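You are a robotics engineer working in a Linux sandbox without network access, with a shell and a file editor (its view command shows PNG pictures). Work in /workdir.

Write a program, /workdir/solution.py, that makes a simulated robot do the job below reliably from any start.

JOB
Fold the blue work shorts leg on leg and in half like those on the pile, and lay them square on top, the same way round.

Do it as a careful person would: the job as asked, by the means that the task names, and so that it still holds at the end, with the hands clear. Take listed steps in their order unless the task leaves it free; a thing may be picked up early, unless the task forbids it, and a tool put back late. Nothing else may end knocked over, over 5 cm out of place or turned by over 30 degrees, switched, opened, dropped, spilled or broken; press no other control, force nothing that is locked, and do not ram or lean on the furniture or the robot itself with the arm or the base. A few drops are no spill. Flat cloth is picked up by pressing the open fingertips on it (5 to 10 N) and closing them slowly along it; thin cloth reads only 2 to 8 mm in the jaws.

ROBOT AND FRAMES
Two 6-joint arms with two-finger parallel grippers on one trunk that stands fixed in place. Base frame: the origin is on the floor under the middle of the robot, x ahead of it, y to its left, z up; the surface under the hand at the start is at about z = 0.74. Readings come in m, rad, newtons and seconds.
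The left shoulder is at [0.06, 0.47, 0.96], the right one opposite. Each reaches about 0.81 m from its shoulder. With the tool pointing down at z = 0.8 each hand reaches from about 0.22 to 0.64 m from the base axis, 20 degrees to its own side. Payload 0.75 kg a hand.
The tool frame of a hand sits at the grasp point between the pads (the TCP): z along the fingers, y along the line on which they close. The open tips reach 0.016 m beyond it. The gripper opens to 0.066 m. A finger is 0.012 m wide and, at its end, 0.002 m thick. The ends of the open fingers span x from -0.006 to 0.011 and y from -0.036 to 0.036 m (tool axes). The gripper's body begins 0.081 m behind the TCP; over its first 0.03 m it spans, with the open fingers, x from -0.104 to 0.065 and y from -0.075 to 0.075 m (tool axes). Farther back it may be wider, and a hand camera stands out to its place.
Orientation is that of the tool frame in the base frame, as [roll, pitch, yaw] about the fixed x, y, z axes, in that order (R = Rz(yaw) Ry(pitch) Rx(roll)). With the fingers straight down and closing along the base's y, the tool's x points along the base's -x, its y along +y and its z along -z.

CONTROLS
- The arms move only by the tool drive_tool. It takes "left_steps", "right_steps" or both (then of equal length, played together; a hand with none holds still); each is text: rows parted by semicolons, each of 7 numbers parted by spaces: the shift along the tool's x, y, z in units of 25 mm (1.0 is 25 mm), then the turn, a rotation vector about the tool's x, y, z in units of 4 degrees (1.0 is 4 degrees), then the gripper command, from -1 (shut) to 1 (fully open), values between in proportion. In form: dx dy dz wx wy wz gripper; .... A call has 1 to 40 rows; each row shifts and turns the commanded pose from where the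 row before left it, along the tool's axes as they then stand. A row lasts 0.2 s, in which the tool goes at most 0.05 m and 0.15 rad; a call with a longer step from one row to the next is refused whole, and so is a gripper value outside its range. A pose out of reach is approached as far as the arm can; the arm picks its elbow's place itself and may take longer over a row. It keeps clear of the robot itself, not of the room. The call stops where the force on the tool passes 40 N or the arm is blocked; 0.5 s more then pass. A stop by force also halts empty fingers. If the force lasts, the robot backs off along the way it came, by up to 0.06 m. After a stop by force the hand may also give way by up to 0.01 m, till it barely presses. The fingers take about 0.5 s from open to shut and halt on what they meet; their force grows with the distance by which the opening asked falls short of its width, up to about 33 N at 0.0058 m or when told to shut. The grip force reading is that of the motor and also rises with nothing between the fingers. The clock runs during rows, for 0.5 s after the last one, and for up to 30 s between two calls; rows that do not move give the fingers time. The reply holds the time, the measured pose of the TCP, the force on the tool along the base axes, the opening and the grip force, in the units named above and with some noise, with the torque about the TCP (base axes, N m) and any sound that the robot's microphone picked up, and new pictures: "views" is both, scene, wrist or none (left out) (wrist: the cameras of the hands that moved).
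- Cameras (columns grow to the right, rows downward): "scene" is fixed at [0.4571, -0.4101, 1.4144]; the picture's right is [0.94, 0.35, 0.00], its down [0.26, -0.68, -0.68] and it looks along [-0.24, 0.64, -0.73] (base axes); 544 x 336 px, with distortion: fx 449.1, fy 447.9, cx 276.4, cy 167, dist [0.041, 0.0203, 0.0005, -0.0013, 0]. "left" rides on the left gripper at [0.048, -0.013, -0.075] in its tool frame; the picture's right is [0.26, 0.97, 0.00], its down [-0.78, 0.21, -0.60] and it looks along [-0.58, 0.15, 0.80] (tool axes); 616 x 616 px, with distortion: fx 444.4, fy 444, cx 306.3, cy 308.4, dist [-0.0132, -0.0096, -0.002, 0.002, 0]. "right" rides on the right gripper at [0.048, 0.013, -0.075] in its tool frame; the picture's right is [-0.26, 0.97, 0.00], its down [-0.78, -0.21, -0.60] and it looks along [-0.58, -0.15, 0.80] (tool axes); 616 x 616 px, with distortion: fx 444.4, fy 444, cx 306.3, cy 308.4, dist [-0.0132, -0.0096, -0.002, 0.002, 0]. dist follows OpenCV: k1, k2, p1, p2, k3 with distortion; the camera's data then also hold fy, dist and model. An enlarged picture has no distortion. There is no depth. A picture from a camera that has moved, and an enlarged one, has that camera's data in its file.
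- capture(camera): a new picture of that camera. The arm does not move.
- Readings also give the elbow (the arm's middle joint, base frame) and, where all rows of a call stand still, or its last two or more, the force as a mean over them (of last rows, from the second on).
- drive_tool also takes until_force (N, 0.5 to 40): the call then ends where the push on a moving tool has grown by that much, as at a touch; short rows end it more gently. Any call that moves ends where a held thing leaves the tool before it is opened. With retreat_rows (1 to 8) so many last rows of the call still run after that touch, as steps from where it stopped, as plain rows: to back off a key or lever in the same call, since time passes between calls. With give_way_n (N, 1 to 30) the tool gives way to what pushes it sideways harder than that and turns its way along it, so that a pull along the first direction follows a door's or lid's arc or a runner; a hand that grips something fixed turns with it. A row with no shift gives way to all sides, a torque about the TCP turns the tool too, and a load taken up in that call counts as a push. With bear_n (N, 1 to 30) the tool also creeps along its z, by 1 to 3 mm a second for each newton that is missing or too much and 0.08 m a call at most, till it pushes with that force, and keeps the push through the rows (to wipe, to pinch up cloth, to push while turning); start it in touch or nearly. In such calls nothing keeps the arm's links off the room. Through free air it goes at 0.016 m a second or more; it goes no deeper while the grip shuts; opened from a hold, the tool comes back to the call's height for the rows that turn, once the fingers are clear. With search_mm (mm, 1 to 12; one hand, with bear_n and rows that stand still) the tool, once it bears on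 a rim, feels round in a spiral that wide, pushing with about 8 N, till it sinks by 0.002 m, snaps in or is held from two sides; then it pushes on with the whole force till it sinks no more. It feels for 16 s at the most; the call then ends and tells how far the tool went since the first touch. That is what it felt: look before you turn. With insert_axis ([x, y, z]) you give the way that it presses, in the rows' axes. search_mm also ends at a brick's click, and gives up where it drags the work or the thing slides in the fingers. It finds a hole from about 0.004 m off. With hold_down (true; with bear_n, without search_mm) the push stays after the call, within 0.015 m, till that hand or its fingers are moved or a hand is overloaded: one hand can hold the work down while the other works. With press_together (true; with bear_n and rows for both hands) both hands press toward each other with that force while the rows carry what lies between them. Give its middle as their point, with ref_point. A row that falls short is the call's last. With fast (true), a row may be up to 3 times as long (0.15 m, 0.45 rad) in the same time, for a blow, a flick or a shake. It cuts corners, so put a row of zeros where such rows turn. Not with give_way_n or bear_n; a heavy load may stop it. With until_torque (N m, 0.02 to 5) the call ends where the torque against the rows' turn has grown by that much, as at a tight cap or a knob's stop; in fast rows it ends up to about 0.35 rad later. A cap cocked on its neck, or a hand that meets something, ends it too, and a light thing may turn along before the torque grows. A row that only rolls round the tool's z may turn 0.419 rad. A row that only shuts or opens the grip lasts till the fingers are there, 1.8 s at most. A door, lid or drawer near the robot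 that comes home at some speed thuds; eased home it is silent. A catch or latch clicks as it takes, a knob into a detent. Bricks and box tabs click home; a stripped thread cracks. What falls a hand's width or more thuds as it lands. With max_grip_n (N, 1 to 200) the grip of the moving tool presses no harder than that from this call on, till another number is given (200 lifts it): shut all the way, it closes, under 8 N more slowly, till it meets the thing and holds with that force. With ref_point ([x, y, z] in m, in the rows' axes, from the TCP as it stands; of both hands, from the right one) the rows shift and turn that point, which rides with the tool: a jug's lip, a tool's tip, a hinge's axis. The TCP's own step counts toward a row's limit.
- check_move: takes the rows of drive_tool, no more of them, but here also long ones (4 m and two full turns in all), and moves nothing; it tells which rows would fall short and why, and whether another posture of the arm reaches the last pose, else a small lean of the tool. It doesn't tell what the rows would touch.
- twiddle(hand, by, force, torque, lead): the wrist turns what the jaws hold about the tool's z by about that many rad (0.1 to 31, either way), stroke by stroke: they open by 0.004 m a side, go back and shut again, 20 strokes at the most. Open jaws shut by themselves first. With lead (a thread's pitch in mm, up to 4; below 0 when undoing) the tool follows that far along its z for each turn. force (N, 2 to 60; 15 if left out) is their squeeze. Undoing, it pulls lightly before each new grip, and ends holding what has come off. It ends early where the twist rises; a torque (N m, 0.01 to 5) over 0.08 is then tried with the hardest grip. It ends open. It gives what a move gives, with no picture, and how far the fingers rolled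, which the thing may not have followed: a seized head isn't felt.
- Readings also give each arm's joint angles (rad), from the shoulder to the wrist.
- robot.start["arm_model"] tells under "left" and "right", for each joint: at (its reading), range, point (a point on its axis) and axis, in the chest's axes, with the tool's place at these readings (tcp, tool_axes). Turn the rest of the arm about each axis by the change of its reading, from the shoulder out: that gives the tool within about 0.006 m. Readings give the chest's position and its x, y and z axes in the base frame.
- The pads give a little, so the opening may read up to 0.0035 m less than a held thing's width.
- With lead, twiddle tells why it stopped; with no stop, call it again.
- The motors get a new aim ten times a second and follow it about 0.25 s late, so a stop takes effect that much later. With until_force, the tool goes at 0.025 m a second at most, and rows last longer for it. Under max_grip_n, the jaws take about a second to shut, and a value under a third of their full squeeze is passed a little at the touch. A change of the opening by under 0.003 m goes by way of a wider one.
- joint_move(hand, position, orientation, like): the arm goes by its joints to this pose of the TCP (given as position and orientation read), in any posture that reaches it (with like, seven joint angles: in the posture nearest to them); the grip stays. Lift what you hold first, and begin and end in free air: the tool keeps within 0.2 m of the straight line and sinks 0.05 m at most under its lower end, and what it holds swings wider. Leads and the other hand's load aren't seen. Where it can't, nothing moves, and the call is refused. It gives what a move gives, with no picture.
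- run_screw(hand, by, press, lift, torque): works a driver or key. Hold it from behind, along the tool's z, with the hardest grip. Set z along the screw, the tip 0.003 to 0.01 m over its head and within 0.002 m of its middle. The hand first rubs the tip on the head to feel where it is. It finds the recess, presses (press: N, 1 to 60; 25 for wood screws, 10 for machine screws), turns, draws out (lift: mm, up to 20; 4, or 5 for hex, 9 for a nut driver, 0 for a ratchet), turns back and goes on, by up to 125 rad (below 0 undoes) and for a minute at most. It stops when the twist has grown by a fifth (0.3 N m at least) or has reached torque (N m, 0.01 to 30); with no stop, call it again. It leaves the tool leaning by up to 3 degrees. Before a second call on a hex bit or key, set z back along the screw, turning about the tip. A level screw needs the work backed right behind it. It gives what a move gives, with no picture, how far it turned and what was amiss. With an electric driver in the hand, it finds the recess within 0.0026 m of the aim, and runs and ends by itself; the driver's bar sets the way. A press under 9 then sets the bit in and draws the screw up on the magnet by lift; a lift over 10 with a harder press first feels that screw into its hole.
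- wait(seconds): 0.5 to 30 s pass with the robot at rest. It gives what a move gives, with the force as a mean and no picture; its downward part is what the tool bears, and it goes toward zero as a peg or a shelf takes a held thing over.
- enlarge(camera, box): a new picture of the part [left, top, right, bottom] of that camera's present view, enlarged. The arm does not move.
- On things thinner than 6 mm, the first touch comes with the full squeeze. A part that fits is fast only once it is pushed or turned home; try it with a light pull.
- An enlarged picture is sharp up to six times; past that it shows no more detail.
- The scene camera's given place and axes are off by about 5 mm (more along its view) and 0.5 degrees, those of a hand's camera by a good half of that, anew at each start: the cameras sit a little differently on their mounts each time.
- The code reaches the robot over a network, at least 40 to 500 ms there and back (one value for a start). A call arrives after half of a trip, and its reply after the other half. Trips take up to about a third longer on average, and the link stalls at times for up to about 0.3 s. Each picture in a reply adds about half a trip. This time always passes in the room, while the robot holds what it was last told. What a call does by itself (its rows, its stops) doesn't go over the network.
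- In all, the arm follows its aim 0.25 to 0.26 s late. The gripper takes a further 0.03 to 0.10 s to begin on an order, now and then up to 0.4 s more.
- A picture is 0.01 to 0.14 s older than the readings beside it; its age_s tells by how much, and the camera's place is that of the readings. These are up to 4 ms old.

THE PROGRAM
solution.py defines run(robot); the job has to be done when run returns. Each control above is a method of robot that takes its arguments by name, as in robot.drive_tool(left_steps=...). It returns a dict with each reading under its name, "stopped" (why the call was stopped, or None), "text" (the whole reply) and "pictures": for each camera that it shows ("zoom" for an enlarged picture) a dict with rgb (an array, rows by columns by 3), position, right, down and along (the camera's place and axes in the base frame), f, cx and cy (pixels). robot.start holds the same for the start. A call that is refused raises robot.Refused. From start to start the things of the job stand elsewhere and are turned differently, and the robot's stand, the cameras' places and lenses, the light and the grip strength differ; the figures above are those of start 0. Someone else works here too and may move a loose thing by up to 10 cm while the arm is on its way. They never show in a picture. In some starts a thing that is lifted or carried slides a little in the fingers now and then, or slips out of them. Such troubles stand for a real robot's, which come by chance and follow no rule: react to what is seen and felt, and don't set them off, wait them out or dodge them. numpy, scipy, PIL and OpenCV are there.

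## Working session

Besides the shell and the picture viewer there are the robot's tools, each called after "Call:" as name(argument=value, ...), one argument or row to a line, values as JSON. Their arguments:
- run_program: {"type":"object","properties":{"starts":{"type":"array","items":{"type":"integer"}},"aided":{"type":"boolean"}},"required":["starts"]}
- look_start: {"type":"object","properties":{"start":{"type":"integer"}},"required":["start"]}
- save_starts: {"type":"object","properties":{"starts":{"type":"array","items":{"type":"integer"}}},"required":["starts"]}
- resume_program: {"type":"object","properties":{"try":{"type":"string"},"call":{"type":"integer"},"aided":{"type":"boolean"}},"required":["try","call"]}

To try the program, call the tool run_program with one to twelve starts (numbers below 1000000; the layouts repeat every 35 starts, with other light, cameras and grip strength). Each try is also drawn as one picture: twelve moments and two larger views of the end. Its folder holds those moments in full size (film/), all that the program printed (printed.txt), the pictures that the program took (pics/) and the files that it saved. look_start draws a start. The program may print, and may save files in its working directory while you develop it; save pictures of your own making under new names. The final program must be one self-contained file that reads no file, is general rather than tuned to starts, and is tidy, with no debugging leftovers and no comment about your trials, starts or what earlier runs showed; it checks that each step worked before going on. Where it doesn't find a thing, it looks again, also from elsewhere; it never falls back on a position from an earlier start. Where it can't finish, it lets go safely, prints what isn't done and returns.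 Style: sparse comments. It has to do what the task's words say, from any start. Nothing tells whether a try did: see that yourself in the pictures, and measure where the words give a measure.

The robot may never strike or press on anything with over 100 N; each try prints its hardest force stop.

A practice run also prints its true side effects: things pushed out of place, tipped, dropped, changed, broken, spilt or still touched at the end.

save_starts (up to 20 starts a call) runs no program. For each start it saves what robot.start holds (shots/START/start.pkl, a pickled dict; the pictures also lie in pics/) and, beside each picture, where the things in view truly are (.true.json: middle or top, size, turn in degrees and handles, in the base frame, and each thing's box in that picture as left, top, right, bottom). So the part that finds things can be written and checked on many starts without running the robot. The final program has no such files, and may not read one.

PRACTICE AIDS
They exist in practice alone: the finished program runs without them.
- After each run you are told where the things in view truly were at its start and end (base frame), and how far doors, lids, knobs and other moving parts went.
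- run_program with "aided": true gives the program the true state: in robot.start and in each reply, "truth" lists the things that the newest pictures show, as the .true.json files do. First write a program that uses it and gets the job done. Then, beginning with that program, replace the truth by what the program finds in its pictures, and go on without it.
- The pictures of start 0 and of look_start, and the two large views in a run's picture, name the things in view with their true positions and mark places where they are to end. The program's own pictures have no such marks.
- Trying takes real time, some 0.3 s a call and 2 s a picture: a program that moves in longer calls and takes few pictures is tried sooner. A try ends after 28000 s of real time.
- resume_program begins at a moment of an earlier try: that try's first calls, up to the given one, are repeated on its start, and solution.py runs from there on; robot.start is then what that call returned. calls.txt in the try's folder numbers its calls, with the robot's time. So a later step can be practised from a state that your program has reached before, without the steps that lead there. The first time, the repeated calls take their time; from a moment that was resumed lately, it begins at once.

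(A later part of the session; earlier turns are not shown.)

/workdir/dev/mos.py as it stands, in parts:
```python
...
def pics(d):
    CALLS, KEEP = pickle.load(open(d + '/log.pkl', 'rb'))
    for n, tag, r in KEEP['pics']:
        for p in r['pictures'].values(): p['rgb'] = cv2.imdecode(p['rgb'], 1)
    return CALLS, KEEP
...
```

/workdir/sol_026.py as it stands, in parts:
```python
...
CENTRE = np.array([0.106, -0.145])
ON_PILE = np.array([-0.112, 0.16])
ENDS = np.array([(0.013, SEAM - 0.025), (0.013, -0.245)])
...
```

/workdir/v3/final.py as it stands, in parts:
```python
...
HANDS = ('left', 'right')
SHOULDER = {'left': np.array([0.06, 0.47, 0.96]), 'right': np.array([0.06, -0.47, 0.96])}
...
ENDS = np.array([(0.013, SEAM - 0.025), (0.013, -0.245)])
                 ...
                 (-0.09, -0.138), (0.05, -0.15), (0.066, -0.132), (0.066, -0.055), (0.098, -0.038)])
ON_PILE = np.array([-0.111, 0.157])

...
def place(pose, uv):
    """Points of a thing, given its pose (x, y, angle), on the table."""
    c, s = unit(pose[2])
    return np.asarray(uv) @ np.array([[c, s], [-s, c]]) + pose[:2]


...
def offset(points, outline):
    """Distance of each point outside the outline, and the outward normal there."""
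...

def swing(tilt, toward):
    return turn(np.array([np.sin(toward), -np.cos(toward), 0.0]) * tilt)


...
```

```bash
    return np.sum([cloth & (depth > 0), bare & (depth > slack), cloth & rim], axis=(1, 2)) * CELL ** 2


def matched(points, normals, outline, pose, gate):
    gap, out = offset(points, place(pose, outline))
    return (np.abs(gap) < gate) & ((normals * out).sum(1) > 0.6), gap, out


def calibrate(views, pose):
    """Fits the flat shorts' pose together with the errors of the cameras and the joints."""
    spread = {'scene': np.array([0.009] * 3 + [0.005, 0.005, 0.008])}
    spread.update({h: np.array([0.005] * 3 + [0.003] * 3 + [0.01, 0.01, 0.01, 0.035, 0.035, 0.05]) for h in HANDS})
    scale = np.concatenate([[0.1] * 3, *spread.values()])
    start = np.concatenate([pose, np.zeros(len(scale) - 3)])
    z = TABLE + 0.003

    def unpack(x):
        x = start + x * scale
        return x[:3], dict(zip(spread, np.split(x[3:], [6, 18])))

    def pair(view, pose, errors, gate):
        points, normals, rays = view.edge(errors, z)
        ok, gap, out = matched(points, normals, FLAT, pose, gate)
        feet = points[ok] - gap[ok, None] * out[ok]
        return view, rays[ok], within(pose, feet), within([0, 0, pose[2]], out[ok])

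    def gaps(pairs, x):
        pose, errors = unpack(x)
        return np.concatenate([((within(pose, view.land(errors, rays, z)) - feet) * out).sum(1)
                               for view, rays, feet, out in pairs])

    x = np.zeros(len(scale))
    for gate in (0.06, 0.045, 0.03, 0.02, 0.012, 0.008, 0.006):
        pairs = [pair(view, *unpack(x), gate) for view in views]
        for _ in range(2):
            r = gaps(pairs, x)
            J = np.array([gaps(pairs, x + 1e-3 * e) - r for e in np.eye(len(x))]).T / 1e-3
            weight = 1 / (1 + (3 * r / gate) ** 2) / 0.006 ** 2
            x = x - np.linalg.solve(J.T @ (J * weight[:, None]) + np.eye(len(x)), J.T @ (weight * r) + x)
    return unpack(x)


def refine(views, errors, outline, pose, z=TABLE + 0.003, keep=None):
    """Moves the outline onto the edges seen; also gives the length of edge that fits."""
    points, normals = [np.vstack(part) for part in zip(*[v.edge(errors, z)[:2] for v in views])]
    start = pose = np.array(pose, float)
    prior = np.diag([0.02, 0.02, 0.001])
    for gate in np.repeat((0.04, 0.025, 0.015, 0.008), 3):
        ok, gap, out = matched(points, normals, outline, pose, gate)
        if keep is not None:
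            ok &= keep(within(pose, points))
        arms = points[ok] - pose[:2]
        J = np.c_[out[ok], arms[:, 0] * out[ok, 1] - arms[:, 1] * out[ok, 0]]
        weight = 1 / (1 + (3 * gap[ok] / gate) ** 2)
        pull = J.T @ (weight * gap[ok]) + prior @ (start - pose)
        pose = pose + np.linalg.solve(J.T @ (J * weight[:, None]) + prior, pull)
    return pose, 0.02 * len(np.unique(np.round(points[ok] / 0.02), axis=0))


# Moving

def row_text(a, b, opening):
    (p0, R0), (p, R) = a, b
    move = R0.T @ (p - p0 - TIP * (R[:, 2] - R0[:, 2])) / 0.025
    spin = np.degrees(rotvec(R0.T @ R)) / 4
    return ' '.join(f'{v:.4f}' for v in (*move, *spin, np.clip(2 * opening / OPEN - 1, -1, 1)))


def in_turn(*stations):
    return {h: [station[h] for station in stations] for h in stations[0]}


class Rig:
    """Moves the fingertips to true poses, allowing for the errors that the pictures revealed."""

    def __init__(self, robot):
        self.robot = robot
        self.last = dict(robot.start)
        self.errors = {'scene': np.zeros(6), 'left': np.zeros(12), 'right': np.zeros(12)}
        self.sent = {h: read_pose(self.last, h) for h in HANDS}
        self.opening = dict.fromkeys(HANDS, OPEN)
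        self.shades = {name: shade_of(picture) for name, picture in robot.start['pictures'].items()}
        self.pictured = robot.start

    def width(self, hand):
        return self.last[hand + '_width']

    def holds(self, hand):
        return self.opening[hand] == 0 and 0.0008 < self.width(hand) < 0.03

    def overloaded(self):
        return 'force' in str(self.last['stopped'])

    def views(self, pile=False):
        return [View(name, self.pictured, self.shades[name], pile) for name in self.pictured['pictures']]

    def correct(self, hand, pose):
        axes, shifts = levers(hand, *pose)
        e = self.errors[hand][6:]
        return pose[0] + e @ shifts, turn(e @ axes) @ pose[1]

    def command(self, hand, pose):
        guess = pose
        for _ in range(2):
            p, R = self.correct(hand, guess)
            guess = guess[0] + pose[0] - p, turn(rotvec(pose[1] @ R.T @ guess[1]))
        return guess

    def at(self, hand):
        return self.correct(hand, read_pose(self.last, hand))

    def goal(self, hand):
        return self.correct(hand, self.sent[hand])

    def room(self, hand, tip, R):
        return arm(hand, *self.command(hand, (np.asarray(tip, float), R)))[2]

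    def lean(self, hand, tip, R, need=0.07):
        """The pose tipped as little as brings it within reach."""
        tip = np.asarray(tip, float)
        best = (-np.inf, R)
        for tilt in sorted(np.arange(-0.72, 1.45, 0.03), key=abs):
            Q = swing(tilt, heading(hand, tip)) @ R
            best = max(best, (self.room(hand, tip, Q), Q), key=lambda b: b[0])
            if best[0] >= need:
                break
        return tip, best[1]

    def play(self, paths, openings=None, **options):
        """Sends commanded poses row by row; tells whether all of them ran."""
        rows, poses = {h: [] for h in paths}, {h: [] for h in paths}
        for i in range(len(next(iter(paths.values())))):
            pairs = {h: (self.sent[h], path[i]) for h, path in paths.items()}
            count = max(strides(a, b, 0.049, 0.147) for a, b in pairs.values())
            for h, (a, b) in pairs.items():
                if openings and h in openings:
                    self.opening[h] = openings[h][i]
                stops = [between(a, b, k / count) for k in range(count + 1)]
                rows[h] += [row_text(*ends, self.opening[h]) for ends in zip(stops, stops[1:])]
                poses[h] += stops[1:]
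                self.sent[h] = b
        count = len(next(iter(rows.values())))
        for first in range(0, count, 40):
            steps = {h + '_steps': '; '.join(rows[h][first:first + 40]) for h in paths}
            reply = self.robot.drive_tool(**steps, **(options if first + 40 >= count else {}))
            self.last.update(reply)
            if reply.get('pictures'):
                self.pictured = reply
            short = re.search(r'(left|right) hand out of reach.*?row (\d+).*?short by (\d+\.\d+)', reply['text'])
            if short and not reply['stopped']:
                self.sent.update({h: poses[h][first + int(short[2]) - 1] for h in paths})
                if float(short[3]) > 0.015:
                    self.sent[short[1]] = read_pose(reply, short[1])
                return False
            if reply['stopped'] or 'reach' in reply['text']:
                self.sent.update({h: read_pose(reply, h) for h in paths})
                return False
        return True

    def go(self, ways, step=0.045, openings=None, rest=0, holding=(), **options):
        """Takes each hand through its list of poses, both in step; breaks off if a holding hand loses the cloth."""
        for _ in range(3):
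            paths, leg = {h: [] for h in ways}, []
            now = {h: self.goal(h) for h in ways}
            for k in range(max(map(len, ways.values()))):
                to = {h: way[min(k, len(way) - 1)] for h, way in ways.items()}
                count = max(strides(now[h], to[h], step, 0.13) for h in ways)
                leg += [k] * count
                for h in ways:
                    poses = [self.lean(h, *between(now[h], to[h], (i + 1) / count), need=0.04) for i in range(count)]
                    paths[h] += [self.command(h, pose) for pose in poses]
                now = to
            done = self.play({h: path + path[-1:] * rest for h, path in paths.items()},
                             {h: [w] * (len(leg) + rest) for h, w in (openings or {}).items()}, **options)
            if not all(map(self.holds, holding)):
                raise Slipped('the shorts slipped from the fingers')
            if done or self.overloaded():
                return
            misses = sum(np.linalg.norm([p - self.sent[h][0] for p, _ in paths[h]], axis=1) for h in ways)
            ways = {h: way[min(leg[misses.argmin()] + 1, len(way) - 1):] for h, way in ways.items()}

    def hover(self, grips, heights, **options):
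        self.go({h: [g.pose(z) for z in heights] for h, g in grips.items()},
                openings={h: g.opening for h, g in grips.items()}, **options)

    def bearing_on(self, grip, share, force):
        tip, R = pressed(grip.hand, *grip.pose(-0.002, share), force)
        return self.command(grip.hand, (tip - 0.005 * (share > 0) * (2 * grip.sweep - 1) * grip.outward, R))

    def press(self, grips, stages):
        """Plays, for each hand, stages of (share of the opening closed, force)."""
        return self.play({h: [self.bearing_on(g, *stage) for stage in stages[h]] for h, g in grips.items()},
                         {h: [g.width(share) for share, _ in stages[h]] for h, g in grips.items()})

    def pinch(self, grips, lift):
        """From a hover: presses the fingertips on the cloth, closes them and lifts a little."""
        # Counting from where the hands came to rest takes up the arms' lag.
        for h in grips:
            p, R = self.sent[h]
            self.sent[h] = (np.r_[read_pose(self.last, h)[0][:2], p[2]], R)
        force = {h: g.force for h, g in grips.items()}
        loads = (0, 0, 0.5, 1, 1)
        for _ in range(6):
            begun = {h: g.share_closed(self.width(h)) for h, g in grips.items()}
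            if self.press(grips, {h: [(begun[h], load * force[h]) for load in loads] for h in grips}):
                if not any(begun.values()):
                    for h, g in grips.items():
                        force[h] += np.clip(0.7 * (g.force - self.last[h + '_force'][2]), -4, 5)
                count = int(np.ceil(max(map(self.width, grips)) / 0.008))
                shares = {h: np.r_[np.linspace(begun[h], 1, count + 1), 1, 1] for h in grips}
                if self.press(grips, {h: [(share, force[h]) for share in shares[h]] for h in grips}):
                    break
            if self.overloaded():
                force = {h: 0.75 * f for h, f in force.items()}
            else:
                loads = (1, 1)
        self.opening.update(dict.fromkeys(grips, 0.0))
        heights = np.arange(0.005, lift + 0.01, 0.015)
        self.play({h: [self.bearing_on(g, 1, 0.3 * force[h])] + [self.command(h, g.pose(z, 1)) for z in heights]
                   for h, g in grips.items()})
        return all(map(self.holds, grips))

    def release(self, hands, opening=0.03, rise=0.07, back=(0, 0, 0)):
        self.play({h: [self.sent[h]] * 2 for h in hands}, {h: [opening] * 2 for h in hands})
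        goals = {h: self.goal(h) for h in hands}
        self.go({h: [(tip + back, R), (tip + back + UP * rise, R)] for h, (tip, R) in goals.items()}, 0.03)

    def let_go(self):
        """Lowers what is still held, opens the hands and lifts them clear."""
        def level(hand, low, high):
            tip, R = self.goal(hand)
            return [self.lean(hand, np.r_[tip[:2], np.clip(tip[2], low, high)], R)]

        held = [h for h in HANDS if self.holds(h)]
        if held:
            self.go({h: level(h, None, PILE_TOP + 0.03) for h in held}, 0.02)
        self.release(HANDS, 0.05, 0.03)
        self.go({h: level(h, TABLE + 0.2, None) for h in HANDS})


class Grip:
    """A pinch at the point uv of the cloth; the finger on the side of normal covers the share sweep of the opening."""

    def __init__(self, rig, hand, frame, uv, normal, opening, force, sweep=1.0, level=TABLE, tilt=0.0):
        self.hand, self.opening, self.force, self.sweep = hand, opening, force, sweep
        self.uv = np.asarray(uv, float)
        self.tip = np.r_[place(frame, uv), level]
        near = heading(hand, self.tip)
        leans = sorted(np.arange(-0.6, 0.87, 0.03), key=lambda t: abs(t - tilt))
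        best = (-np.inf,)
        for skew, lean in product((0, -0.15, 0.15, -0.3, 0.3), leans):
            outward = frame[2] + bearing(normal) + skew
            self.outward = np.r_[unit(outward), 0.0]
            self.R = tool(near + wrap(2 * (outward + np.pi / 2 - near)) / 2, lean)
            room = min(rig.room(hand, *end) for end in (pressed(hand, *self.pose(0), force + 5), self.pose(0.05, 1)))
            if room > best[0]:
                best = (room, self.outward, self.R)
            if room > 0.06:
                break
        self.room, self.outward, self.R = best

    def width(self, share):
        return (1 - share) * self.opening

    def share_closed(self, width):
        return np.clip(1 - width / self.opening, 0, 1) if width < self.opening - 0.004 else 0.0

    def pose(self, height, share=0.0):
        lowest = self.R[:, 0] * (0.0025 - 0.0085 * np.clip(4 * self.R[2, 0], -1, 1))
        return self.tip + self.outward * (self.sweep - 0.5) * self.width(share) - lowest + UP * height, self.R


# Finding the shorts and the pile

def outlook(rig, x, y, z, yaw, tilt, middle=0.0):
    """Both hands look at the table from mirrored poses."""
    ways = {h: [rig.lean(h, (x, middle + s * y, z), tool(s * yaw, tilt))] for h, s in zip(HANDS, (1, -1))}
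    rig.go(ways, openings=dict.fromkeys(HANDS, OPEN), rest=1, views='wrist')
    return rig.views()


def look_down(rig, hand, spot, pile=False):
    """Looks at a spot past the hand's fingers, from as nearly above it as the arms allow."""
    out = heading(hand, spot)
    height, least = (0.47, 0.06) if hand == 'right' else (0.42, max(0.06, -0.08 - spot[1]))
    for back in np.arange(min(least, np.linalg.norm(spot - SHOULDER[hand][:2]) - 0.25), 1.0, 0.02):
        R = tool(out, np.arctan2(back, height) - 0.3)
        tip = np.r_[spot - back * unit(out), TABLE + height] + R @ [-0.048, 0, 0.091]
        if rig.room(hand, tip, R) > 0.07:
            break
    rig.go({hand: [(tip, R)]}, openings={hand: OPEN}, rest=1, views='wrist')
    return rig.views(pile)


def survey(rig):
    """Finds the flat shorts, and from them the errors of the arms and cameras."""
    views = rig.views()
    for attempt in range(3):
        for x, y, z, yaw, tilt in ((0.36, 0.2, 1.08, -0.7, -0.25), (0.5, 0.15, 1.02, 0.0, -0.35),
                                   (0.33, 0.3, 1.05, -1.4, 0.0), (0.3, 0.16, 0.92, -0.5, 0.3)):
            views += outlook(rig, x, y, z + 0.03 * attempt, yaw, tilt)
        pose, errors = calibrate(views, search(plan_view(views, rig.errors), FLAT, np.arange(-0.6, 0.61, 0.1)))
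        covered = agreement(plan_view(views, errors), FLAT, pose)[0]
        bare = max(agreement(plan_view([v], errors), FLAT, pose, 0.01)[1] for v in views if v.name in HANDS)
        if covered > 0.18 and bare < 0.0015:
            rig.errors = errors
            return pose
        views = []
    raise GiveUp('the flat shorts were not found')


def locate(rig, outline, pose):
    """Looks for the shorts in this shape: their pose, and the area that is amiss with it."""
    for attempt in range(2):
        x, y = place(pose, (outline.min(0) + outline.max(0)) / 2)
        x, y, rise = np.clip(x, 0.34, 0.5), np.clip(y, -0.22, 0.15), 0.05 * attempt
        views = (outlook(rig, x - 0.11, 0.195, 1.07 + rise, -0.8, -0.22, y + 0.015)
                 + outlook(rig, x + 0.015, 0.145, 1.03 + rise, 0.0, -0.35, y + 0.04))
        plan = plan_view(views, rig.errors, TABLE + 0.003)
        pose, _ = refine(views, rig.errors, outline, search(plan, outline, pose[2] + np.arange(-0.3, 0.31, 0.1)))
        covered, bare, beyond = agreement(plan, outline, pose)
        if covered + bare > 0.7 * cv2.contourArea(outline.astype('f4')):
            return pose, bare + beyond
    raise GiveUp('the shorts were lost from sight')


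def find_strip(rig, near):
    strip, amiss = locate(rig, STRIP, near)
    if amiss > 0.008:
        raise GiveUp('the legs do not lie on each other')
    return strip


def find_pile(rig):
    views, spot = [], SHOULDER['right'][:2] + [0.35, -0.05]
    for step in ((-0.05, 0), (-0.05, 0), (0, -0.12), (0, 0.1), (0.1, 0)):
        views = views[-2:] + look_down(rig, 'right', spot + step, pile=True)
        plan = plan_view(views, rig.errors, PILE_EDGE)
        pile, length = refine(views, rig.errors, PILE, search(plan, PILE, np.arange(-0.8, 0.81, 0.1)), PILE_EDGE)
        covered, bare, _ = agreement(plan, PILE, pile)
        if bare < 0.002 and covered > 0.03:
            if length > 0.7:
                return pile
            spot = pile[:2]
    raise GiveUp('the pile was not found')


def pile_moved(rig, pile):
    plan = plan_view(look_down(rig, 'left', pile[:2], pile=True), rig.errors, PILE_EDGE)
    rig.go({'left': [rig.lean('left', (0.35, 0.2, 1.05), tool(-0.7))]})
    return agreement(plan, PILE, pile, 0.025)[1] > 0.0012


def approach(rig, grips, outline, pose, height):
    """Brings the open hands over their grips, unless the cloth proves to have moved."""
    rig.hover(grips, (0.12,), rest=1, views='wrist')
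    if agreement(plan_view(rig.views(), rig.errors, TABLE + 0.005), outline, pose, 0.03)[1] > 0.002:
        return False
    rig.hover(grips, (height,))
    return True


# Leg on leg

def side_point(u, side, bite):
    """A point this far inside a side seam of the flat shorts, and the way out from it."""
    behind, width, ahead = np.interp((u - 0.02, u, u + 0.02), HALF[9:0:-1, 0], HALF[9:0:-1, 1])
    normal = unit(np.arctan2(0.04 * side, behind - ahead))
    return np.array([u, side * width]) - bite * normal, normal


def shift(rig, pose, extra):
    """Draws the flat shorts to where the right hand reaches the left hem. The left hand keeps its hold."""
    end = np.array([0.525, min(-0.133, pose[1] - 0.01), 0.03])
    way = within([0, 0, pose[2]], end[:2] - pose[:2])
    u = np.clip(0.1 * way[0] / max(-way[1], 0.01), -0.15, 0.13)
    grips = {'right': Grip(rig, 'right', pose, *side_point(u, -1, 0.04), 0.054, 10),
             'left': Grip(rig, 'left', pose, *side_point(0.12, 1, 0.025 + extra), 0.04 + 2 * extra, 10)}
    if not (approach(rig, grips, FLAT, pose, 0.025) and rig.pinch(grips, 0.02)):
        raise Slipped('the side seams were missed')

    def at(share, z):
        frame, heights = pose + (end - pose) * share, {'right': z, 'left': 0.02}
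        return {h: rig.lean(h, np.r_[place(frame, g.uv), TABLE + heights[h]], g.R) for h, g in grips.items()}

    rig.go(in_turn(at(0.1, 0.08), at(1, 0.08), at(1, 0.05)), 0.025, holding=HANDS)
    rig.release(['right'])
    return end, grips['left']


def find_left_leg(rig, pose):
    for x, z in ((0.31, 1.0), (0.33, 1.08)):
        rig.go({'right': [rig.lean('right', (x, -0.06, z), tool(1.4, -0.1))]},
               openings={'right': OPEN}, rest=1, views='wrist')
        seen, length = refine(rig.views(), rig.errors, FLAT, pose, keep=lambda uv: (uv[:, 1] > 0) & (uv[:, 0] < 0))
        if length > 0.25:
            return seen
    raise GiveUp('the left hem was not found')


def take_hem(rig, pose):
    """Pinches the outer corner of the left hem with the right hand."""
    for attempt in range(3):
        pose = find_left_leg(rig, pose)
        corner = (-0.215 + 0.006 * attempt, 0.306 - 0.007 * attempt)
        grip = Grip(rig, 'right', pose, corner, unit(np.pi + 0.12), 0.04 + 0.008 * attempt, 9)
        rig.hover({'right': grip}, (0.1, 0.025))
        if rig.pinch({'right': grip}, 0.02):
            return pose, grip
        rig.release(['right'], 0.04)
    raise GiveUp('the left hem could not be picked up')


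def hang(a, extra=0.0):
    """Where the end of a length s of cloth is, across and up, when it hangs in a catenary."""
    return lambda s: (a * np.arcsinh((s + extra) / a) - extra, np.hypot(a, s + extra) - a)


def arc(share):
    """The same, this far along the way from upright to folded over."""
    rise = np.interp(share, (0, 0.12, 0.2, 0.45, 0.72, 0.88, 1), (0.96, 0.84, 0.78, 0.58, 0.36, 0.19, 0.02))
    return lambda s: (-share * s, rise * s)


def taut(left, right, span, angle):
    """Both hands' places, moved so that they are this far apart and within reach."""
    for _ in range(8):
        gap = (span / np.linalg.norm(left - right) - 1) * (left - right) * [0.5, 0.5, 0]
        left, right = left + gap, right - gap
        right[0] = max(right[0], 0.205)
        dx, _, dz = right - SHOULDER['right']
        right[1] = min(right[1], SHOULDER['right'][1] + np.sqrt(0.76 ** 2 - dx ** 2 - dz ** 2))
        while np.linalg.norm((left - SHOULDER['left'])[:2]) > 0.738:
            left[:2] += 0.002 * unit(angle + np.pi / 2)
    return left, right


def fold(rig, pose, hip):
    """Raises the left half, draws the shorts back within reach, and lays that half on the other."""
    pose, hem = take_hem(rig, pose)
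    span = np.linalg.norm(hip.uv - hem.uv) + 0.006

    def at(frame, shape, tilt=None):
        tips = []
        for grip, stretch in ((hip, 1.02), (hem, 0.96)):
            v, z = shape(grip.uv[1])
            tips.append(np.r_[place(frame, (grip.uv[0], v if v > 0 else v * stretch)), TABLE + 0.012 + z])
        left, right = taut(*tips, span, frame[2])
        return {'left': rig.lean('left', left, turn(UP * (frame[2] - pose[2])) @ hip.R),
                'right': rig.lean('right', right, hem.R if tilt is None else tool(np.pi / 2 + frame[2], tilt))}

    back, raised = np.array([0.43, 0.19, 0.15]), hang(0.085, 0.15)
    rig.go(in_turn(at(pose, hang(0.6)), at(pose, hang(0.15)), at(0.6 * pose + 0.4 * back, raised), at(back, raised)),
           0.025, holding=HANDS)
    # The lower leg lags and swings while it is drawn back.
    frame = back + [-0.015, -0.02, 0.2]
    rig.go(in_turn(at(frame, hang(0.05, 0.05)), at(frame, arc(0)), at(frame, arc(0.12)), at(frame, arc(0.2))),
           0.03, holding=HANDS)
    frame[2] += 0.05
    rig.go(in_turn(at(frame, arc(0.45), 0.1), at(frame, arc(0.72), -0.35)), 0.03, views='wrist')
    frame, _ = refine(rig.views(), rig.errors, RIGHT_HALF, frame, keep=lambda uv: uv[:, 1] < -0.06)
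    rig.go(in_turn(at(frame, arc(0.88), 0.2), at(frame, arc(1), 0.5)), 0.025)
    rig.release(['right'], 0.05, back=np.r_[-0.022 * unit(frame[2]), 0])
    rig.release(['left'])
    return frame


def leg_on_leg(rig, pose):
    for attempt in range(4):
        with suppress(Slipped):
            return find_strip(rig, fold(rig, *shift(rig, pose, 0.003 * attempt)))
        rig.let_go()
        pose, amiss = locate(rig, FLAT, pose)
        if amiss > 0.01:
            raise GiveUp('the shorts slipped and no longer lie flat')
    raise GiveUp('the shorts could not be picked up')


# In half

def lay_site(pile, limit):
    """Where to lay the halved shorts: clear of the pile, in reach of both hands, and best for drawing them onto it."""
    outline, sites = place(pile, PILE), []
    for angle, x in product(np.arange(0.0, 0.75, 0.1), np.arange(0.28, 0.58, 0.03)):
        for y in np.arange(-0.2, 0.25, 0.02):
            site = np.array([x, y, angle])
            laid = place(site, BUNDLE - (0.015, 0))
            reach = [np.linalg.norm(place(site, [end, end + (0.24, 0)]) - SHOULDER[h][:2], axis=1).max()
                     for h, end in zip(HANDS, ENDS)]
            if max(reach) < 0.75 and min(offset(laid, outline)[0].min(), offset(outline, laid)[0].min()) > 0.03:
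                if laid[:, 0].max() < limit - 0.02:
                    sites.append((tow_path(site, ENDS[1], on_top(pile), limit)[0], *site))
                break
    if not sites:
        raise GiveUp('there is no room to halve the shorts beside the pile')
    return np.array(min(sites)[1:])


def lift_by_middle(rig, strip):
    """Pinches both ends of the crease, on the right through both legs, and lifts till the halves hang together."""
    def grips_for(hands, attempt):
        return {h: Grip(rig, h, strip, (crease, v + 0.008 * attempt * inward), (1, 0), OPEN, 15 + 2 * attempt,
                        sweep=0.5, tilt=0.3)
                for h, v, inward in zip(HANDS, ENDS[:, 1], (-1, 1)) if h in hands}

    for _ in range(3):
        for crease in CREASE - np.array([0, 0.012, 0.024]):
            grips = fresh = grips_for(HANDS, 0)
            if grips['right'].room > 0.03:
                break
        if approach(rig, grips, STRIP, strip, 0.035):
            break
        strip = find_strip(rig, strip)
    else:
        raise GiveUp('the shorts do not lie where they were seen')
    for attempt in range(1, 5):
        held = rig.pinch(fresh, 0.065)
        one_leg = attempt < 3 and rig.width('right') < TWO_LAYERS
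        if held and not one_leg:
            with suppress(Slipped):
                rig.go({h: [rig.lean(h, g.tip + UP * HANG, g.R)] for h, g in grips.items()}, 0.025, holding=HANDS)
                return strip, grips
        missed = [h for h in HANDS if not rig.holds(h) or (h == 'right' and one_leg)]
        rig.go({h: [g.pose(0.02, 1)] for h, g in grips.items()}, 0.02)
        rig.release(missed, OPEN, 0.06)
        fresh = grips_for(missed, attempt)
        grips = {**grips, **fresh}
        rig.hover(fresh, (0.08, 0.035))
    raise GiveUp('the shorts could not be picked up by the middle')


def halve(rig, strip, site):
    """Lays the hanging shorts on the site, legs first. Returns the hold that the right hand keeps."""
    strip, grips = lift_by_middle(rig, strip)

    def at(u, z):
        return {h: rig.lean(h, np.r_[place(site, (u, g.uv[1])), TABLE + z], turn(UP * (site[2] - strip[2])) @ g.R)
                for h, g in grips.items()}

    rig.go(in_turn(at(0.253, HANG), at(0.253, 0.25)), 0.025, rest=2)
    rig.go(in_turn(at(0.193, 0.185), at(0.118, 0.12), at(0.033, 0.05), at(ENDS[0, 0], 0.024)), 0.02)
    rig.release(['left'])
    views = look_down(rig, 'left', place(site, (0.12, -0.1)))
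    pose, _ = refine(views, rig.errors, BUNDLE, site, TABLE + 0.02, lambda uv: uv[:, 1] > -0.15)
    _, bare, beyond = agreement(plan_view(views, rig.errors, TABLE + 0.012), BUNDLE, pose, 0.025)
    if bare + beyond > 0.012:
        raise GiveUp('the halves do not lie on each other')
    return np.array([ENDS[1, 0], grips['right'].uv[1]]), turn(-UP * strip[2]) @ grips['right'].R


# Onto the pile

def on_top(pile):
    return np.r_[place(pile, ON_PILE), pile[2]]


def tow_path(pose, uv, target, limit):
    """The path of the held point that trails the shorts most gently into the target: its cost, points and angles."""
    a, b = place(pose, uv), place(target, uv)
    t = np.linspace(0, 1, 25)[:, None]
    bends = np.array(list(product(np.linspace(-2, 2, 13), np.linspace(-2.5, 2.5, 31), np.linspace(0, 1.5, 4))))
    across = bends[:, :1, None] * t * (1 - t) ** 2 + bends[:, 1:2, None] * t * t * (1 - t)
    paths = a + (b - a) * (t + bends[:, 2:, None] * t * t * (1 - t)) + across * (b - a)[::-1] * [1, -1]
    angles, cost = [np.full(len(paths), pose[2])], 0
    for step, point in zip(np.diff(paths, axis=1).swapaxes(0, 1), paths.swapaxes(0, 1)[1:]):
        steer, length = bearing(step.T) - angles[-1] - bearing(uv - DRAG), np.linalg.norm(step, axis=1)
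        angles.append(angles[-1] + length * np.sin(steer) / TRAIL)
        far = point[:, 0] + ((BUNDLE - uv) @ (unit(angles[-1]) * [[1], [-1]])).max(0)
        astray = np.maximum(far - limit, 0) + np.maximum(min(b[0], 0.26) - point[:, 0], 0)
        cost += length * (4 + (wrap(steer) / 0.25) ** 2 + 3000 * astray)
    cost += ((angles[-1] - target[2]) / 0.06) ** 2
    best = cost.argmin()
    return cost[best], paths[best], np.array(angles)[:, best]


def find_bundle(rig, near):
    z = TABLE + 0.02
    for aside in (0, 0.08, 0.16):
        spots = place(near, CENTRE + [(-0.1, aside), (0, -0.08)])
        views = [view for spot in spots for view in look_down(rig, 'right', spot)]
        pose = search(plan_view(views, rig.errors, z), BUNDLE, near[2] + np.arange(-0.6, 0.61, 0.1))
        pose, length = refine(views, rig.errors, BUNDLE, pose, z)
        if length > 0.4:
            return pose
    raise GiveUp('the halved shorts were lost from sight')


def take_corner(rig, pose, pile):
    """Pinches the right end of the halved shorts' crease, with both fingers on one level if it can."""
    def pile_gaps(v, opening):
        return offset(place(pose, [(0.028, v), (0.028 - opening, v)]), place(pile, PILE))[0]

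    for attempt in range(3):
        pose = find_bundle(rig, pose)
        v, opening = max(product((-0.24, -0.26, -0.215, -0.19), (0.06, 0.048)),
                         key=lambda c: min(max(pile_gaps(*c).min(), -pile_gaps(*c).max()), 0.02))
        level = PILE_TOP if pile_gaps(v, opening).min() < 0.005 else TABLE
        grip = Grip(rig, 'right', pose, (0.028 + 0.006 * attempt, v), (-1, 0), opening, 9 + 3 * attempt, level=level)
        rig.hover({'right': grip}, (0.1, 0.035))
        if rig.pinch({'right': grip}, 0.03) and (rig.width('right') > TWO_LAYERS or attempt == 2):
            return pose, grip.uv - (0.008, 0.018), turn(-UP * pose[2]) @ grip.R
        rig.release(['right'], 0.06)
    raise GiveUp('the halved shorts could not be picked up again')


def tow(rig, pose, uv, R, pile, limit):
    """Draws the halved shorts onto the pile by the right end of their crease."""
    def at(point, z, angle):
        inward = swing(np.interp(point[0], (0.24, 0.34), (0.35, 0)), np.pi)
        return rig.lean('right', np.r_[point, z], inward @ turn(UP * angle) @ R)

    target = on_top(pile)
    for _ in range(3):
        _, path, angles = tow_path(pose, uv, target, limit)
        with suppress(Slipped):
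            way = [at(point, TABLE + 0.07, angle) for point, angle in zip(path[3::3], angles[3::3])]
            rig.go({'right': way}, 0.025, rest=1, holding=['right'])
            rig.go({'right': [at(path[-1], PILE_TOP + 0.02, target[2])]}, 0.02)
        i = np.linalg.norm(path - rig.at('right')[0][:2], axis=1).argmin()
        rig.release(['right'])
        if np.linalg.norm(path[i] - path[-1]) < 0.03:
            return
        pose, uv, R = take_corner(rig, np.r_[path[i] - place([0, 0, angles[i]], uv), angles[i]], pile)
    raise GiveUp('the halved shorts kept slipping on the way')


def inspect(rig, pile):
    target, z = on_top(pile), PILE_TOP + 0.012
    spots = place(target, CENTRE + [(-0.1, 0), (0, 0.1), (0, -0.1)])
    views = [view for spot in spots for view in look_down(rig, 'right', spot)]
    pose, _ = refine(views, rig.errors, BUNDLE, target, z, lambda uv: uv[:, 1] > -0.22)
    covered, bare, beyond = agreement(plan_view(views, rig.errors, z), BUNDLE, pose, 0.02)
    off, turned = np.linalg.norm(place(pose, CENTRE) - place(target, CENTRE)), abs(np.degrees(pose[2] - target[2]))
    measure = f'{off * 100:.1f} cm off and turned by {turned:.0f} degrees'
    if covered < 0.05 or bare + beyond > 0.005:
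        raise GiveUp('they do not lie neatly folded on it')
    if off > 0.035 or turned > 12:
        raise GiveUp(f'they lie {measure}')
    print(f'Done: the folded shorts lie on the pile, {measure}.')


def stack(rig, pose, hold, pile, limit):
    if pile_moved(rig, pile):
        rig.release(['right'])
        pile = find_pile(rig)
        pose, *hold = take_corner(rig, pose, pile)
    tow(rig, pose, *hold, pile, limit)
    inspect(rig, pile)


def run(robot):
    rig = Rig(robot)
    to_do = ['folding the shorts leg on leg', 'folding them in half', 'laying them square on the pile']
    try:
        flat = survey(rig)
        strip = leg_on_leg(rig, flat)
        to_do.pop(0)
        pile, limit = find_pile(rig), flat[0] + ROOM_BEHIND
        site = lay_site(pile, limit)
        hold = halve(rig, strip, site)
        to_do.pop(0)
        stack(rig, site, hold, pile, limit)
    except (GiveUp, robot.Refused) as trouble:
        print(f'Not done: {", ".join(to_do)} ({trouble}).')
        rig.let_go()
EOF
awk 'length>120{print FILENAME": "FNR": "length}' v3/final.py; wc -l v3/final.py; python3 -m pyflakes v3/final.py 2>&1 | head; cat v2/fake.py
```

```text
943 v3/final.py
python3.13: No module named pyflakes
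"""kinematic dry run: python3 v2/fake.py START [file]"""
import sys,re
src=open('/workdir/dev/fake2.py').read().split("if __name__")[0]
src=src.replace("(70, 90, 140), shift=3)","(60, 90, 145) if abs(z - 0.76) < 1e-6 else (80, 100, 150), shift=3)")
exec(src)
n=int(sys.argv[1]); r=Rb(n)
T=[t for f in ('scene','right') for t in json.load(open(f'/workdir/shots/{n}/pics/000_{f}.true.json'))['things'] if 'folded' in t['name']]
PILES = {31: (0.493, -0.474, -5), 20: (0.353, -0.455, -2), 11: (0.35, -0.556, 3), 24: (0.441, -0.443, -17), 17: (0.427, -0.542, -7), 7: (0.431, -0.457, 2), 26: (0.384, -0.674, -22), 12: (0.448, -0.525, 2), 21: (0.364, -0.574, 17), 19: (0.426, -0.558, -6), 10: (0.419, -0.563, 12), 3: (0.447, -0.527, -13), 9:(0.343,-0.44,5),27:(0.405,-0.664,2),4:(0.38,-0.532,17)}
p=PILES.get(n,(0.41,-0.5,0)); PP=(S.place(np.array([p[0],p[1],np.radians(p[2])]),S.PILE),0.76); r.polys.insert(0,PP)
def show(o,pose,z): r.polys=[PP,(S.place(pose,o),z)]
def after(name,fn):
    f=getattr(S,name)
    def g(*a,**k):
        out=f(*a,**k); fn(out,*a); return out
    setattr(S,name,g)
after('shift',lambda out,*a:show(S.FLAT,out[0],0.743))
after('take_hem',lambda out,*a:show(S.FOLDED,np.array([0.408,0.157,0.4]),0.743))
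_say=S.say
def say(*a):
    if a[0]=='LAID': show(S.BUNDLE,a[1],0.752)
    _say(*a)
S.say=say
after('tow',lambda out,rig,pose,uv,R,pile,*a:show(S.BUNDLE,S.on_top(pile),0.784))
_tc=S.take_corner
def tc(rig,near,pile): show(S.BUNDLE,near,0.755); return _tc(rig,near,pile)
S.take_corner=tc
S.V.update(eval(os.environ.get('V','{}')))
S.run(r); os.system("grep -E 'OUT|LOW' log.txt | head -6")
```

```bash
cd /workdir; python3 - <<'E'
s=open('v3/final.py').read()
old="""            reach = [np.linalg.norm(place(site, [end, end + (0.24, 0)]) - SHOULDER[h][:2], axis=1).max()
                     for h, end in zip(HANDS, ENDS)]
            if max(reach) < 0.75 and min(offset(laid, outline)[0].min(), offset(outline, laid)[0].min()) > 0.03:
"""
new="""            reach = np.max([np.linalg.norm(place(site, [end, end + (0.24, 0)]) - SHOULDER[h][:2], axis=1)
                            for h, end in zip(HANDS, ENDS)], axis=0)
            if (reach < (0.71, 0.75)).all() and clearance(laid, outline) > 0.03:
"""
assert old in s; s=s.replace(old,new)
old="""def swing(tilt, toward):"""
new="""def clearance(a, b):
    return min(offset(a, b)[0].min(), offset(b, a)[0].min())


def swing(tilt, toward):"""
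s=s.replace(old,new); open('v3/final.py','w').write(s)
E
cat > v3/replay.py <<'E'
"""replays logged replies to two versions and compares the rows they send"""
import sys,pickle,os,cv2,json,numpy as np,glob
os.makedirs('/tmp/rp',exist_ok=True); os.chdir('/tmp/rp')
def load(path,sub=()):
    s=open(path).read()
    for a,b in sub: assert a in s; s=s.replace(a,b)
    g={'__name__':'m'}; exec(compile(s,path,'exec'),g); return g
class R:
    class Refused(Exception): pass
    def __init__(s,d,n):
        s.calls,keep=pickle.load(open(d+'/log.pkl','rb')); s.pics={i:r for i,t,r in keep['pics']}; s.sent=[]
        s.start=pickle.load(open(f'/workdir/shots/{n%35}/start.pkl','rb')); s.start.pop('truth',None)
    def drive_tool(s,**k):
        s.sent.append(k); i=len(s.sent)
        if i>len(s.calls): raise SystemExit
        r=dict(s.calls[i-1][1])
        if i in s.pics: r['pictures']={n:{**p,'rgb':cv2.imdecode(p['rgb'],1)} for n,p in s.pics[i]['pictures'].items()}
        return r
for n in map(int,sys.argv[2:]):
    d=f'/workdir/runs/{sys.argv[1]}_start{n}'; out=[]
    for g in (load('/workdir/sol_026.py',[('[-0.112, 0.16]','[-0.111, 0.157]')]),load('/workdir/v3/final.py')):
        r=R(d,n)
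        try: g['run'](r)
        except SystemExit: print('ran out')
        out.append(r.sent)
    worst=0
    for i,(a,b) in enumerate(zip(*out)):
        if a.keys()!=b.keys(): print('keys',i,a.keys(),b.keys()); break
        for k in a:
            if k.endswith('steps'):
                x,y=[np.array(v[k].replace(';',' ').split(),float) for v in (a,b)]
                if x.shape!=y.shape: print('shape',i); worst=9
                else: worst=max(worst,abs(x-y).max())
    print(n,[len(o) for o in out],worst)
E
ls shots | head -50 | tr '\n' ' '; time python3 v3/replay.py 026 739 745 753
```

```text
0 1 10 11 12 13 14 15 16 17 17021 17122 17223 17324 17425 17526 17627 17728 17829 17930 18 18031 18132 18233 18334 18435 18536 18637 18738 18839 18940 19 2 20 21 22 23 24 25 26 27 28 29 3 30 31 32 329041 329142 329243 Done: the shorts lie on the pile, 1.6 cm off and turned 3 degrees.
Done: the folded shorts lie on the pile, 1.6 cm off and turned by 3 degrees.
739 [52, 52] 0
Not done: the pile was not found
Not done: folding them in half, laying them square on the pile (the pile was not found).
745 [36, 36] 0
Not done: the pile was not found
Not done: folding them in half, laying them square on the pile (the pile was not found).
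753 [36, 36] 0
real	0m47.531s
user	0m54.535s
sys	0m0.428s
```

Call:
save_starts(
  starts=[745,753,756],
)

```text
shots/745: start.pkl, pics/000_scene.true.json, pics/000_right.true.json, pics/000_left.true.json
shots/753: start.pkl, pics/000_scene.true.json, pics/000_right.true.json, pics/000_left.true.json
shots/756: start.pkl, pics/000_scene.true.json, pics/000_right.true.json, pics/000_left.true.json
```

```bash
cd /workdir; sed -i 's#shots/{n%35}/start.pkl#shots/{n}/start.pkl#' v3/replay.py; python3 v3/replay.py 026 745 753 756
python3 - <<'E'
import ast,builtins
src=open('/workdir/v3/final.py').read(); t=ast.parse(src)
top={n.name for n in t.body if isinstance(n,(ast.FunctionDef,ast.ClassDef))}
for n in t.body:
    if isinstance(n,ast.Assign):
        for x in ast.walk(n.targets[0]):
            if isinstance(x,ast.Name): top.add(x.id)
    if isinstance(n,(ast.Import,ast.ImportFrom)): top|={(a.asname or a.name) for a in n.names}
loads={x.id for x in ast.walk(t) if isinstance(x,ast.Name) and isinstance(x.ctx,ast.Load)}
print('unused top',top-loads)
attrs={x.attr for x in ast.walk(t) if isinstance(x,ast.Attribute) and isinstance(x.ctx,ast.Load)}
for c in t.body:
    if isinstance(c,ast.ClassDef): print(c.name,[f.name for f in c.body if isinstance(f,ast.FunctionDef) and f.name not in attrs])
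fs=[n for n in t.body if isinstance(n,ast.FunctionDef)]+[f for c in t.body if isinstance(c,ast.ClassDef) for f in c.body if isinstance(f,ast.FunctionDef)]
for f in fs:
    st={x.id for x in ast.walk(f) if isinstance(x,ast.Name) and isinstance(x.ctx,ast.Store)}|{x.arg for x in ast.walk(f) if isinstance(x,ast.arg)}|{x.name for x in ast.walk(f) if isinstance(x,(ast.FunctionDef,ast.ExceptHandler)) and x is not f}
    ld={x.id for x in ast.walk(f) if isinstance(x,ast.Name) and isinstance(x.ctx,ast.Load)}
    if st-ld-{'_','self',None}: print(f.name,'unused',st-ld-{'_','self',None})
    if ld-st-top-set(dir(builtins)): print(f.name,'undefined',ld-st-top-set(dir(builtins)))
    if st&top: print(f.name,'shadows',st&top)
E
```

```text
Done: the shorts lie on the pile, 2.2 cm off and turned 2 degrees.
Done: the folded shorts lie on the pile, 2.2 cm off and turned by 2 degrees.
745 [50, 50] 0
Done: the shorts lie on the pile, 0.3 cm off and turned -2 degrees.
Done: the folded shorts lie on the pile, 0.3 cm off and turned by 2 degrees.
753 [50, 50] 0
Done: the shorts lie on the pile, 2.4 cm off and turned 4 degrees.
Done: the folded shorts lie on the pile, 2.4 cm off and turned by 4 degrees.
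756 [50, 50] 0
unused top {'run'}
GiveUp []
Slipped []
View ['__init__']
Rig ['__init__']
Grip ['__init__']
```

```bash
cd /workdir; python3 - <<'E'
import pickle,glob,numpy as np,cv2
g={}; exec(open('v3/final.py').read(),g)
rows=[]
for f in glob.glob('shots/*/start.pkl'):
    s=pickle.load(open(f,'rb'))
    for name,p in s['pictures'].items():
        sh=g['shade_of'](p); hue,red,blue=g['colours'](p); h=hue[blue>65]
        p5=np.percentile(h,5)
        own=(np.abs(h-sh)<0.06).mean()*len(h)/hue.size
        b=h[h>p5+0.65]
        other=max((np.abs(b-x)<0.06).sum() for x in np.arange(0.1,1.0,0.01) if abs(x-sh)>0.14)/hue.size
        rows.append((name,f.split('/')[1],round(sh,2),round(own,3),round(other,3),round(sh-p5,2)))
for n in ('scene','left','right'):
    r=[x for x in rows if x[0]==n]
    print(n,len(r),'shade',min(x[2] for x in r),max(x[2] for x in r),'above wood',min(x[5] for x in r),max(x[5] for x in r))
    print('  least',sorted(r,key=lambda x:x[3])[:4]); print('  rival',sorted(r,key=lambda x:x[3]/(x[4]+1e-6))[:4])
E
```

```text
scene 98 shade 0.27 0.64 above wood 0.7 1.04
  least [('scene', '329849', np.float64(0.27), np.float64(0.15), np.float64(0.016), np.float64(0.95)), ('scene', '6920', np.float64(0.56), np.float64(0.152), np.float64(0.009), np.float64(1.0)), ('scene', '753', np.float64(0.47), np.float64(0.156), np.float64(0.028), np.float64(0.98)), ('scene', '1', np.float64(0.44), np.float64(0.156), np.float64(0.016), np.float64(0.96))]
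  rival [('scene', '330455', np.float64(0.58), np.float64(0.162), np.float64(0.061), np.float64(0.98)), ('scene', '0', np.float64(0.5), np.float64(0.238), np.float64(0.074), np.float64(0.92)), ('scene', '329647', np.float64(0.54), np.float64(0.211), np.float64(0.064), np.float64(0.96)), ('scene', '6011', np.float64(0.49), np.float64(0.23), np.float64(0.069), np.float64(0.99))]
left 98 shade 0.34 0.76 above wood 0.93 1.04
  least [('left', '330455', np.float64(0.58), np.float64(0.136), np.float64(0.03), np.float64(1.01)), ('left', '17122', np.float64(0.58), np.float64(0.258), np.float64(0.005), np.float64(1.03)), ('left', '329849', np.float64(0.38), np.float64(0.272), np.float64(0.002), np.float64(1.02)), ('left', '13', np.float64(0.36), np.float64(0.275), np.float64(0.003), np.float64(1.01))]
  rival [('left', '330455', np.float64(0.58), np.float64(0.136), np.float64(0.03), np.float64(1.01)), ('left', '753', np.float64(0.48), np.float64(0.32), np.float64(0.021), np.float64(0.98)), ('left', '330960', np.float64(0.48), np.float64(0.324), np.float64(0.019), np.float64(1.0)), ('left', '31', np.float64(0.52), np.float64(0.358), np.float64(0.02), np.float64(1.0))]
right 98 shade 0.34 0.65 above wood 0.95 1.03
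  least [('right', '5405', np.float64(0.56), np.float64(0.146), np.float64(0.14), np.float64(1.01)), ('right', '15', np.float64(0.43), np.float64(0.202), np.float64(0.12), np.float64(1.0)), ('right', '17021', np.float64(0.52), np.float64(0.218), np.float64(0.073), np.float64(1.02)), ('right', '330758', np.float64(0.56), np.float64(0.226), np.float64(0.128), np.float64(1.01))]
  rival [('right', '5405', np.float64(0.56), np.float64(0.146), np.float64(0.14), np.float64(1.01)), ('right', '15', np.float64(0.43), np.float64(0.202), np.float64(0.12), np.float64(1.0)), ('right', '330758', np.float64(0.56), np.float64(0.226), np.float64(0.128), np.float64(1.01)), ('right', '18233', np.float64(0.41), np.float64(0.226), np.float64(0.11), np.float64(1.0))]
```

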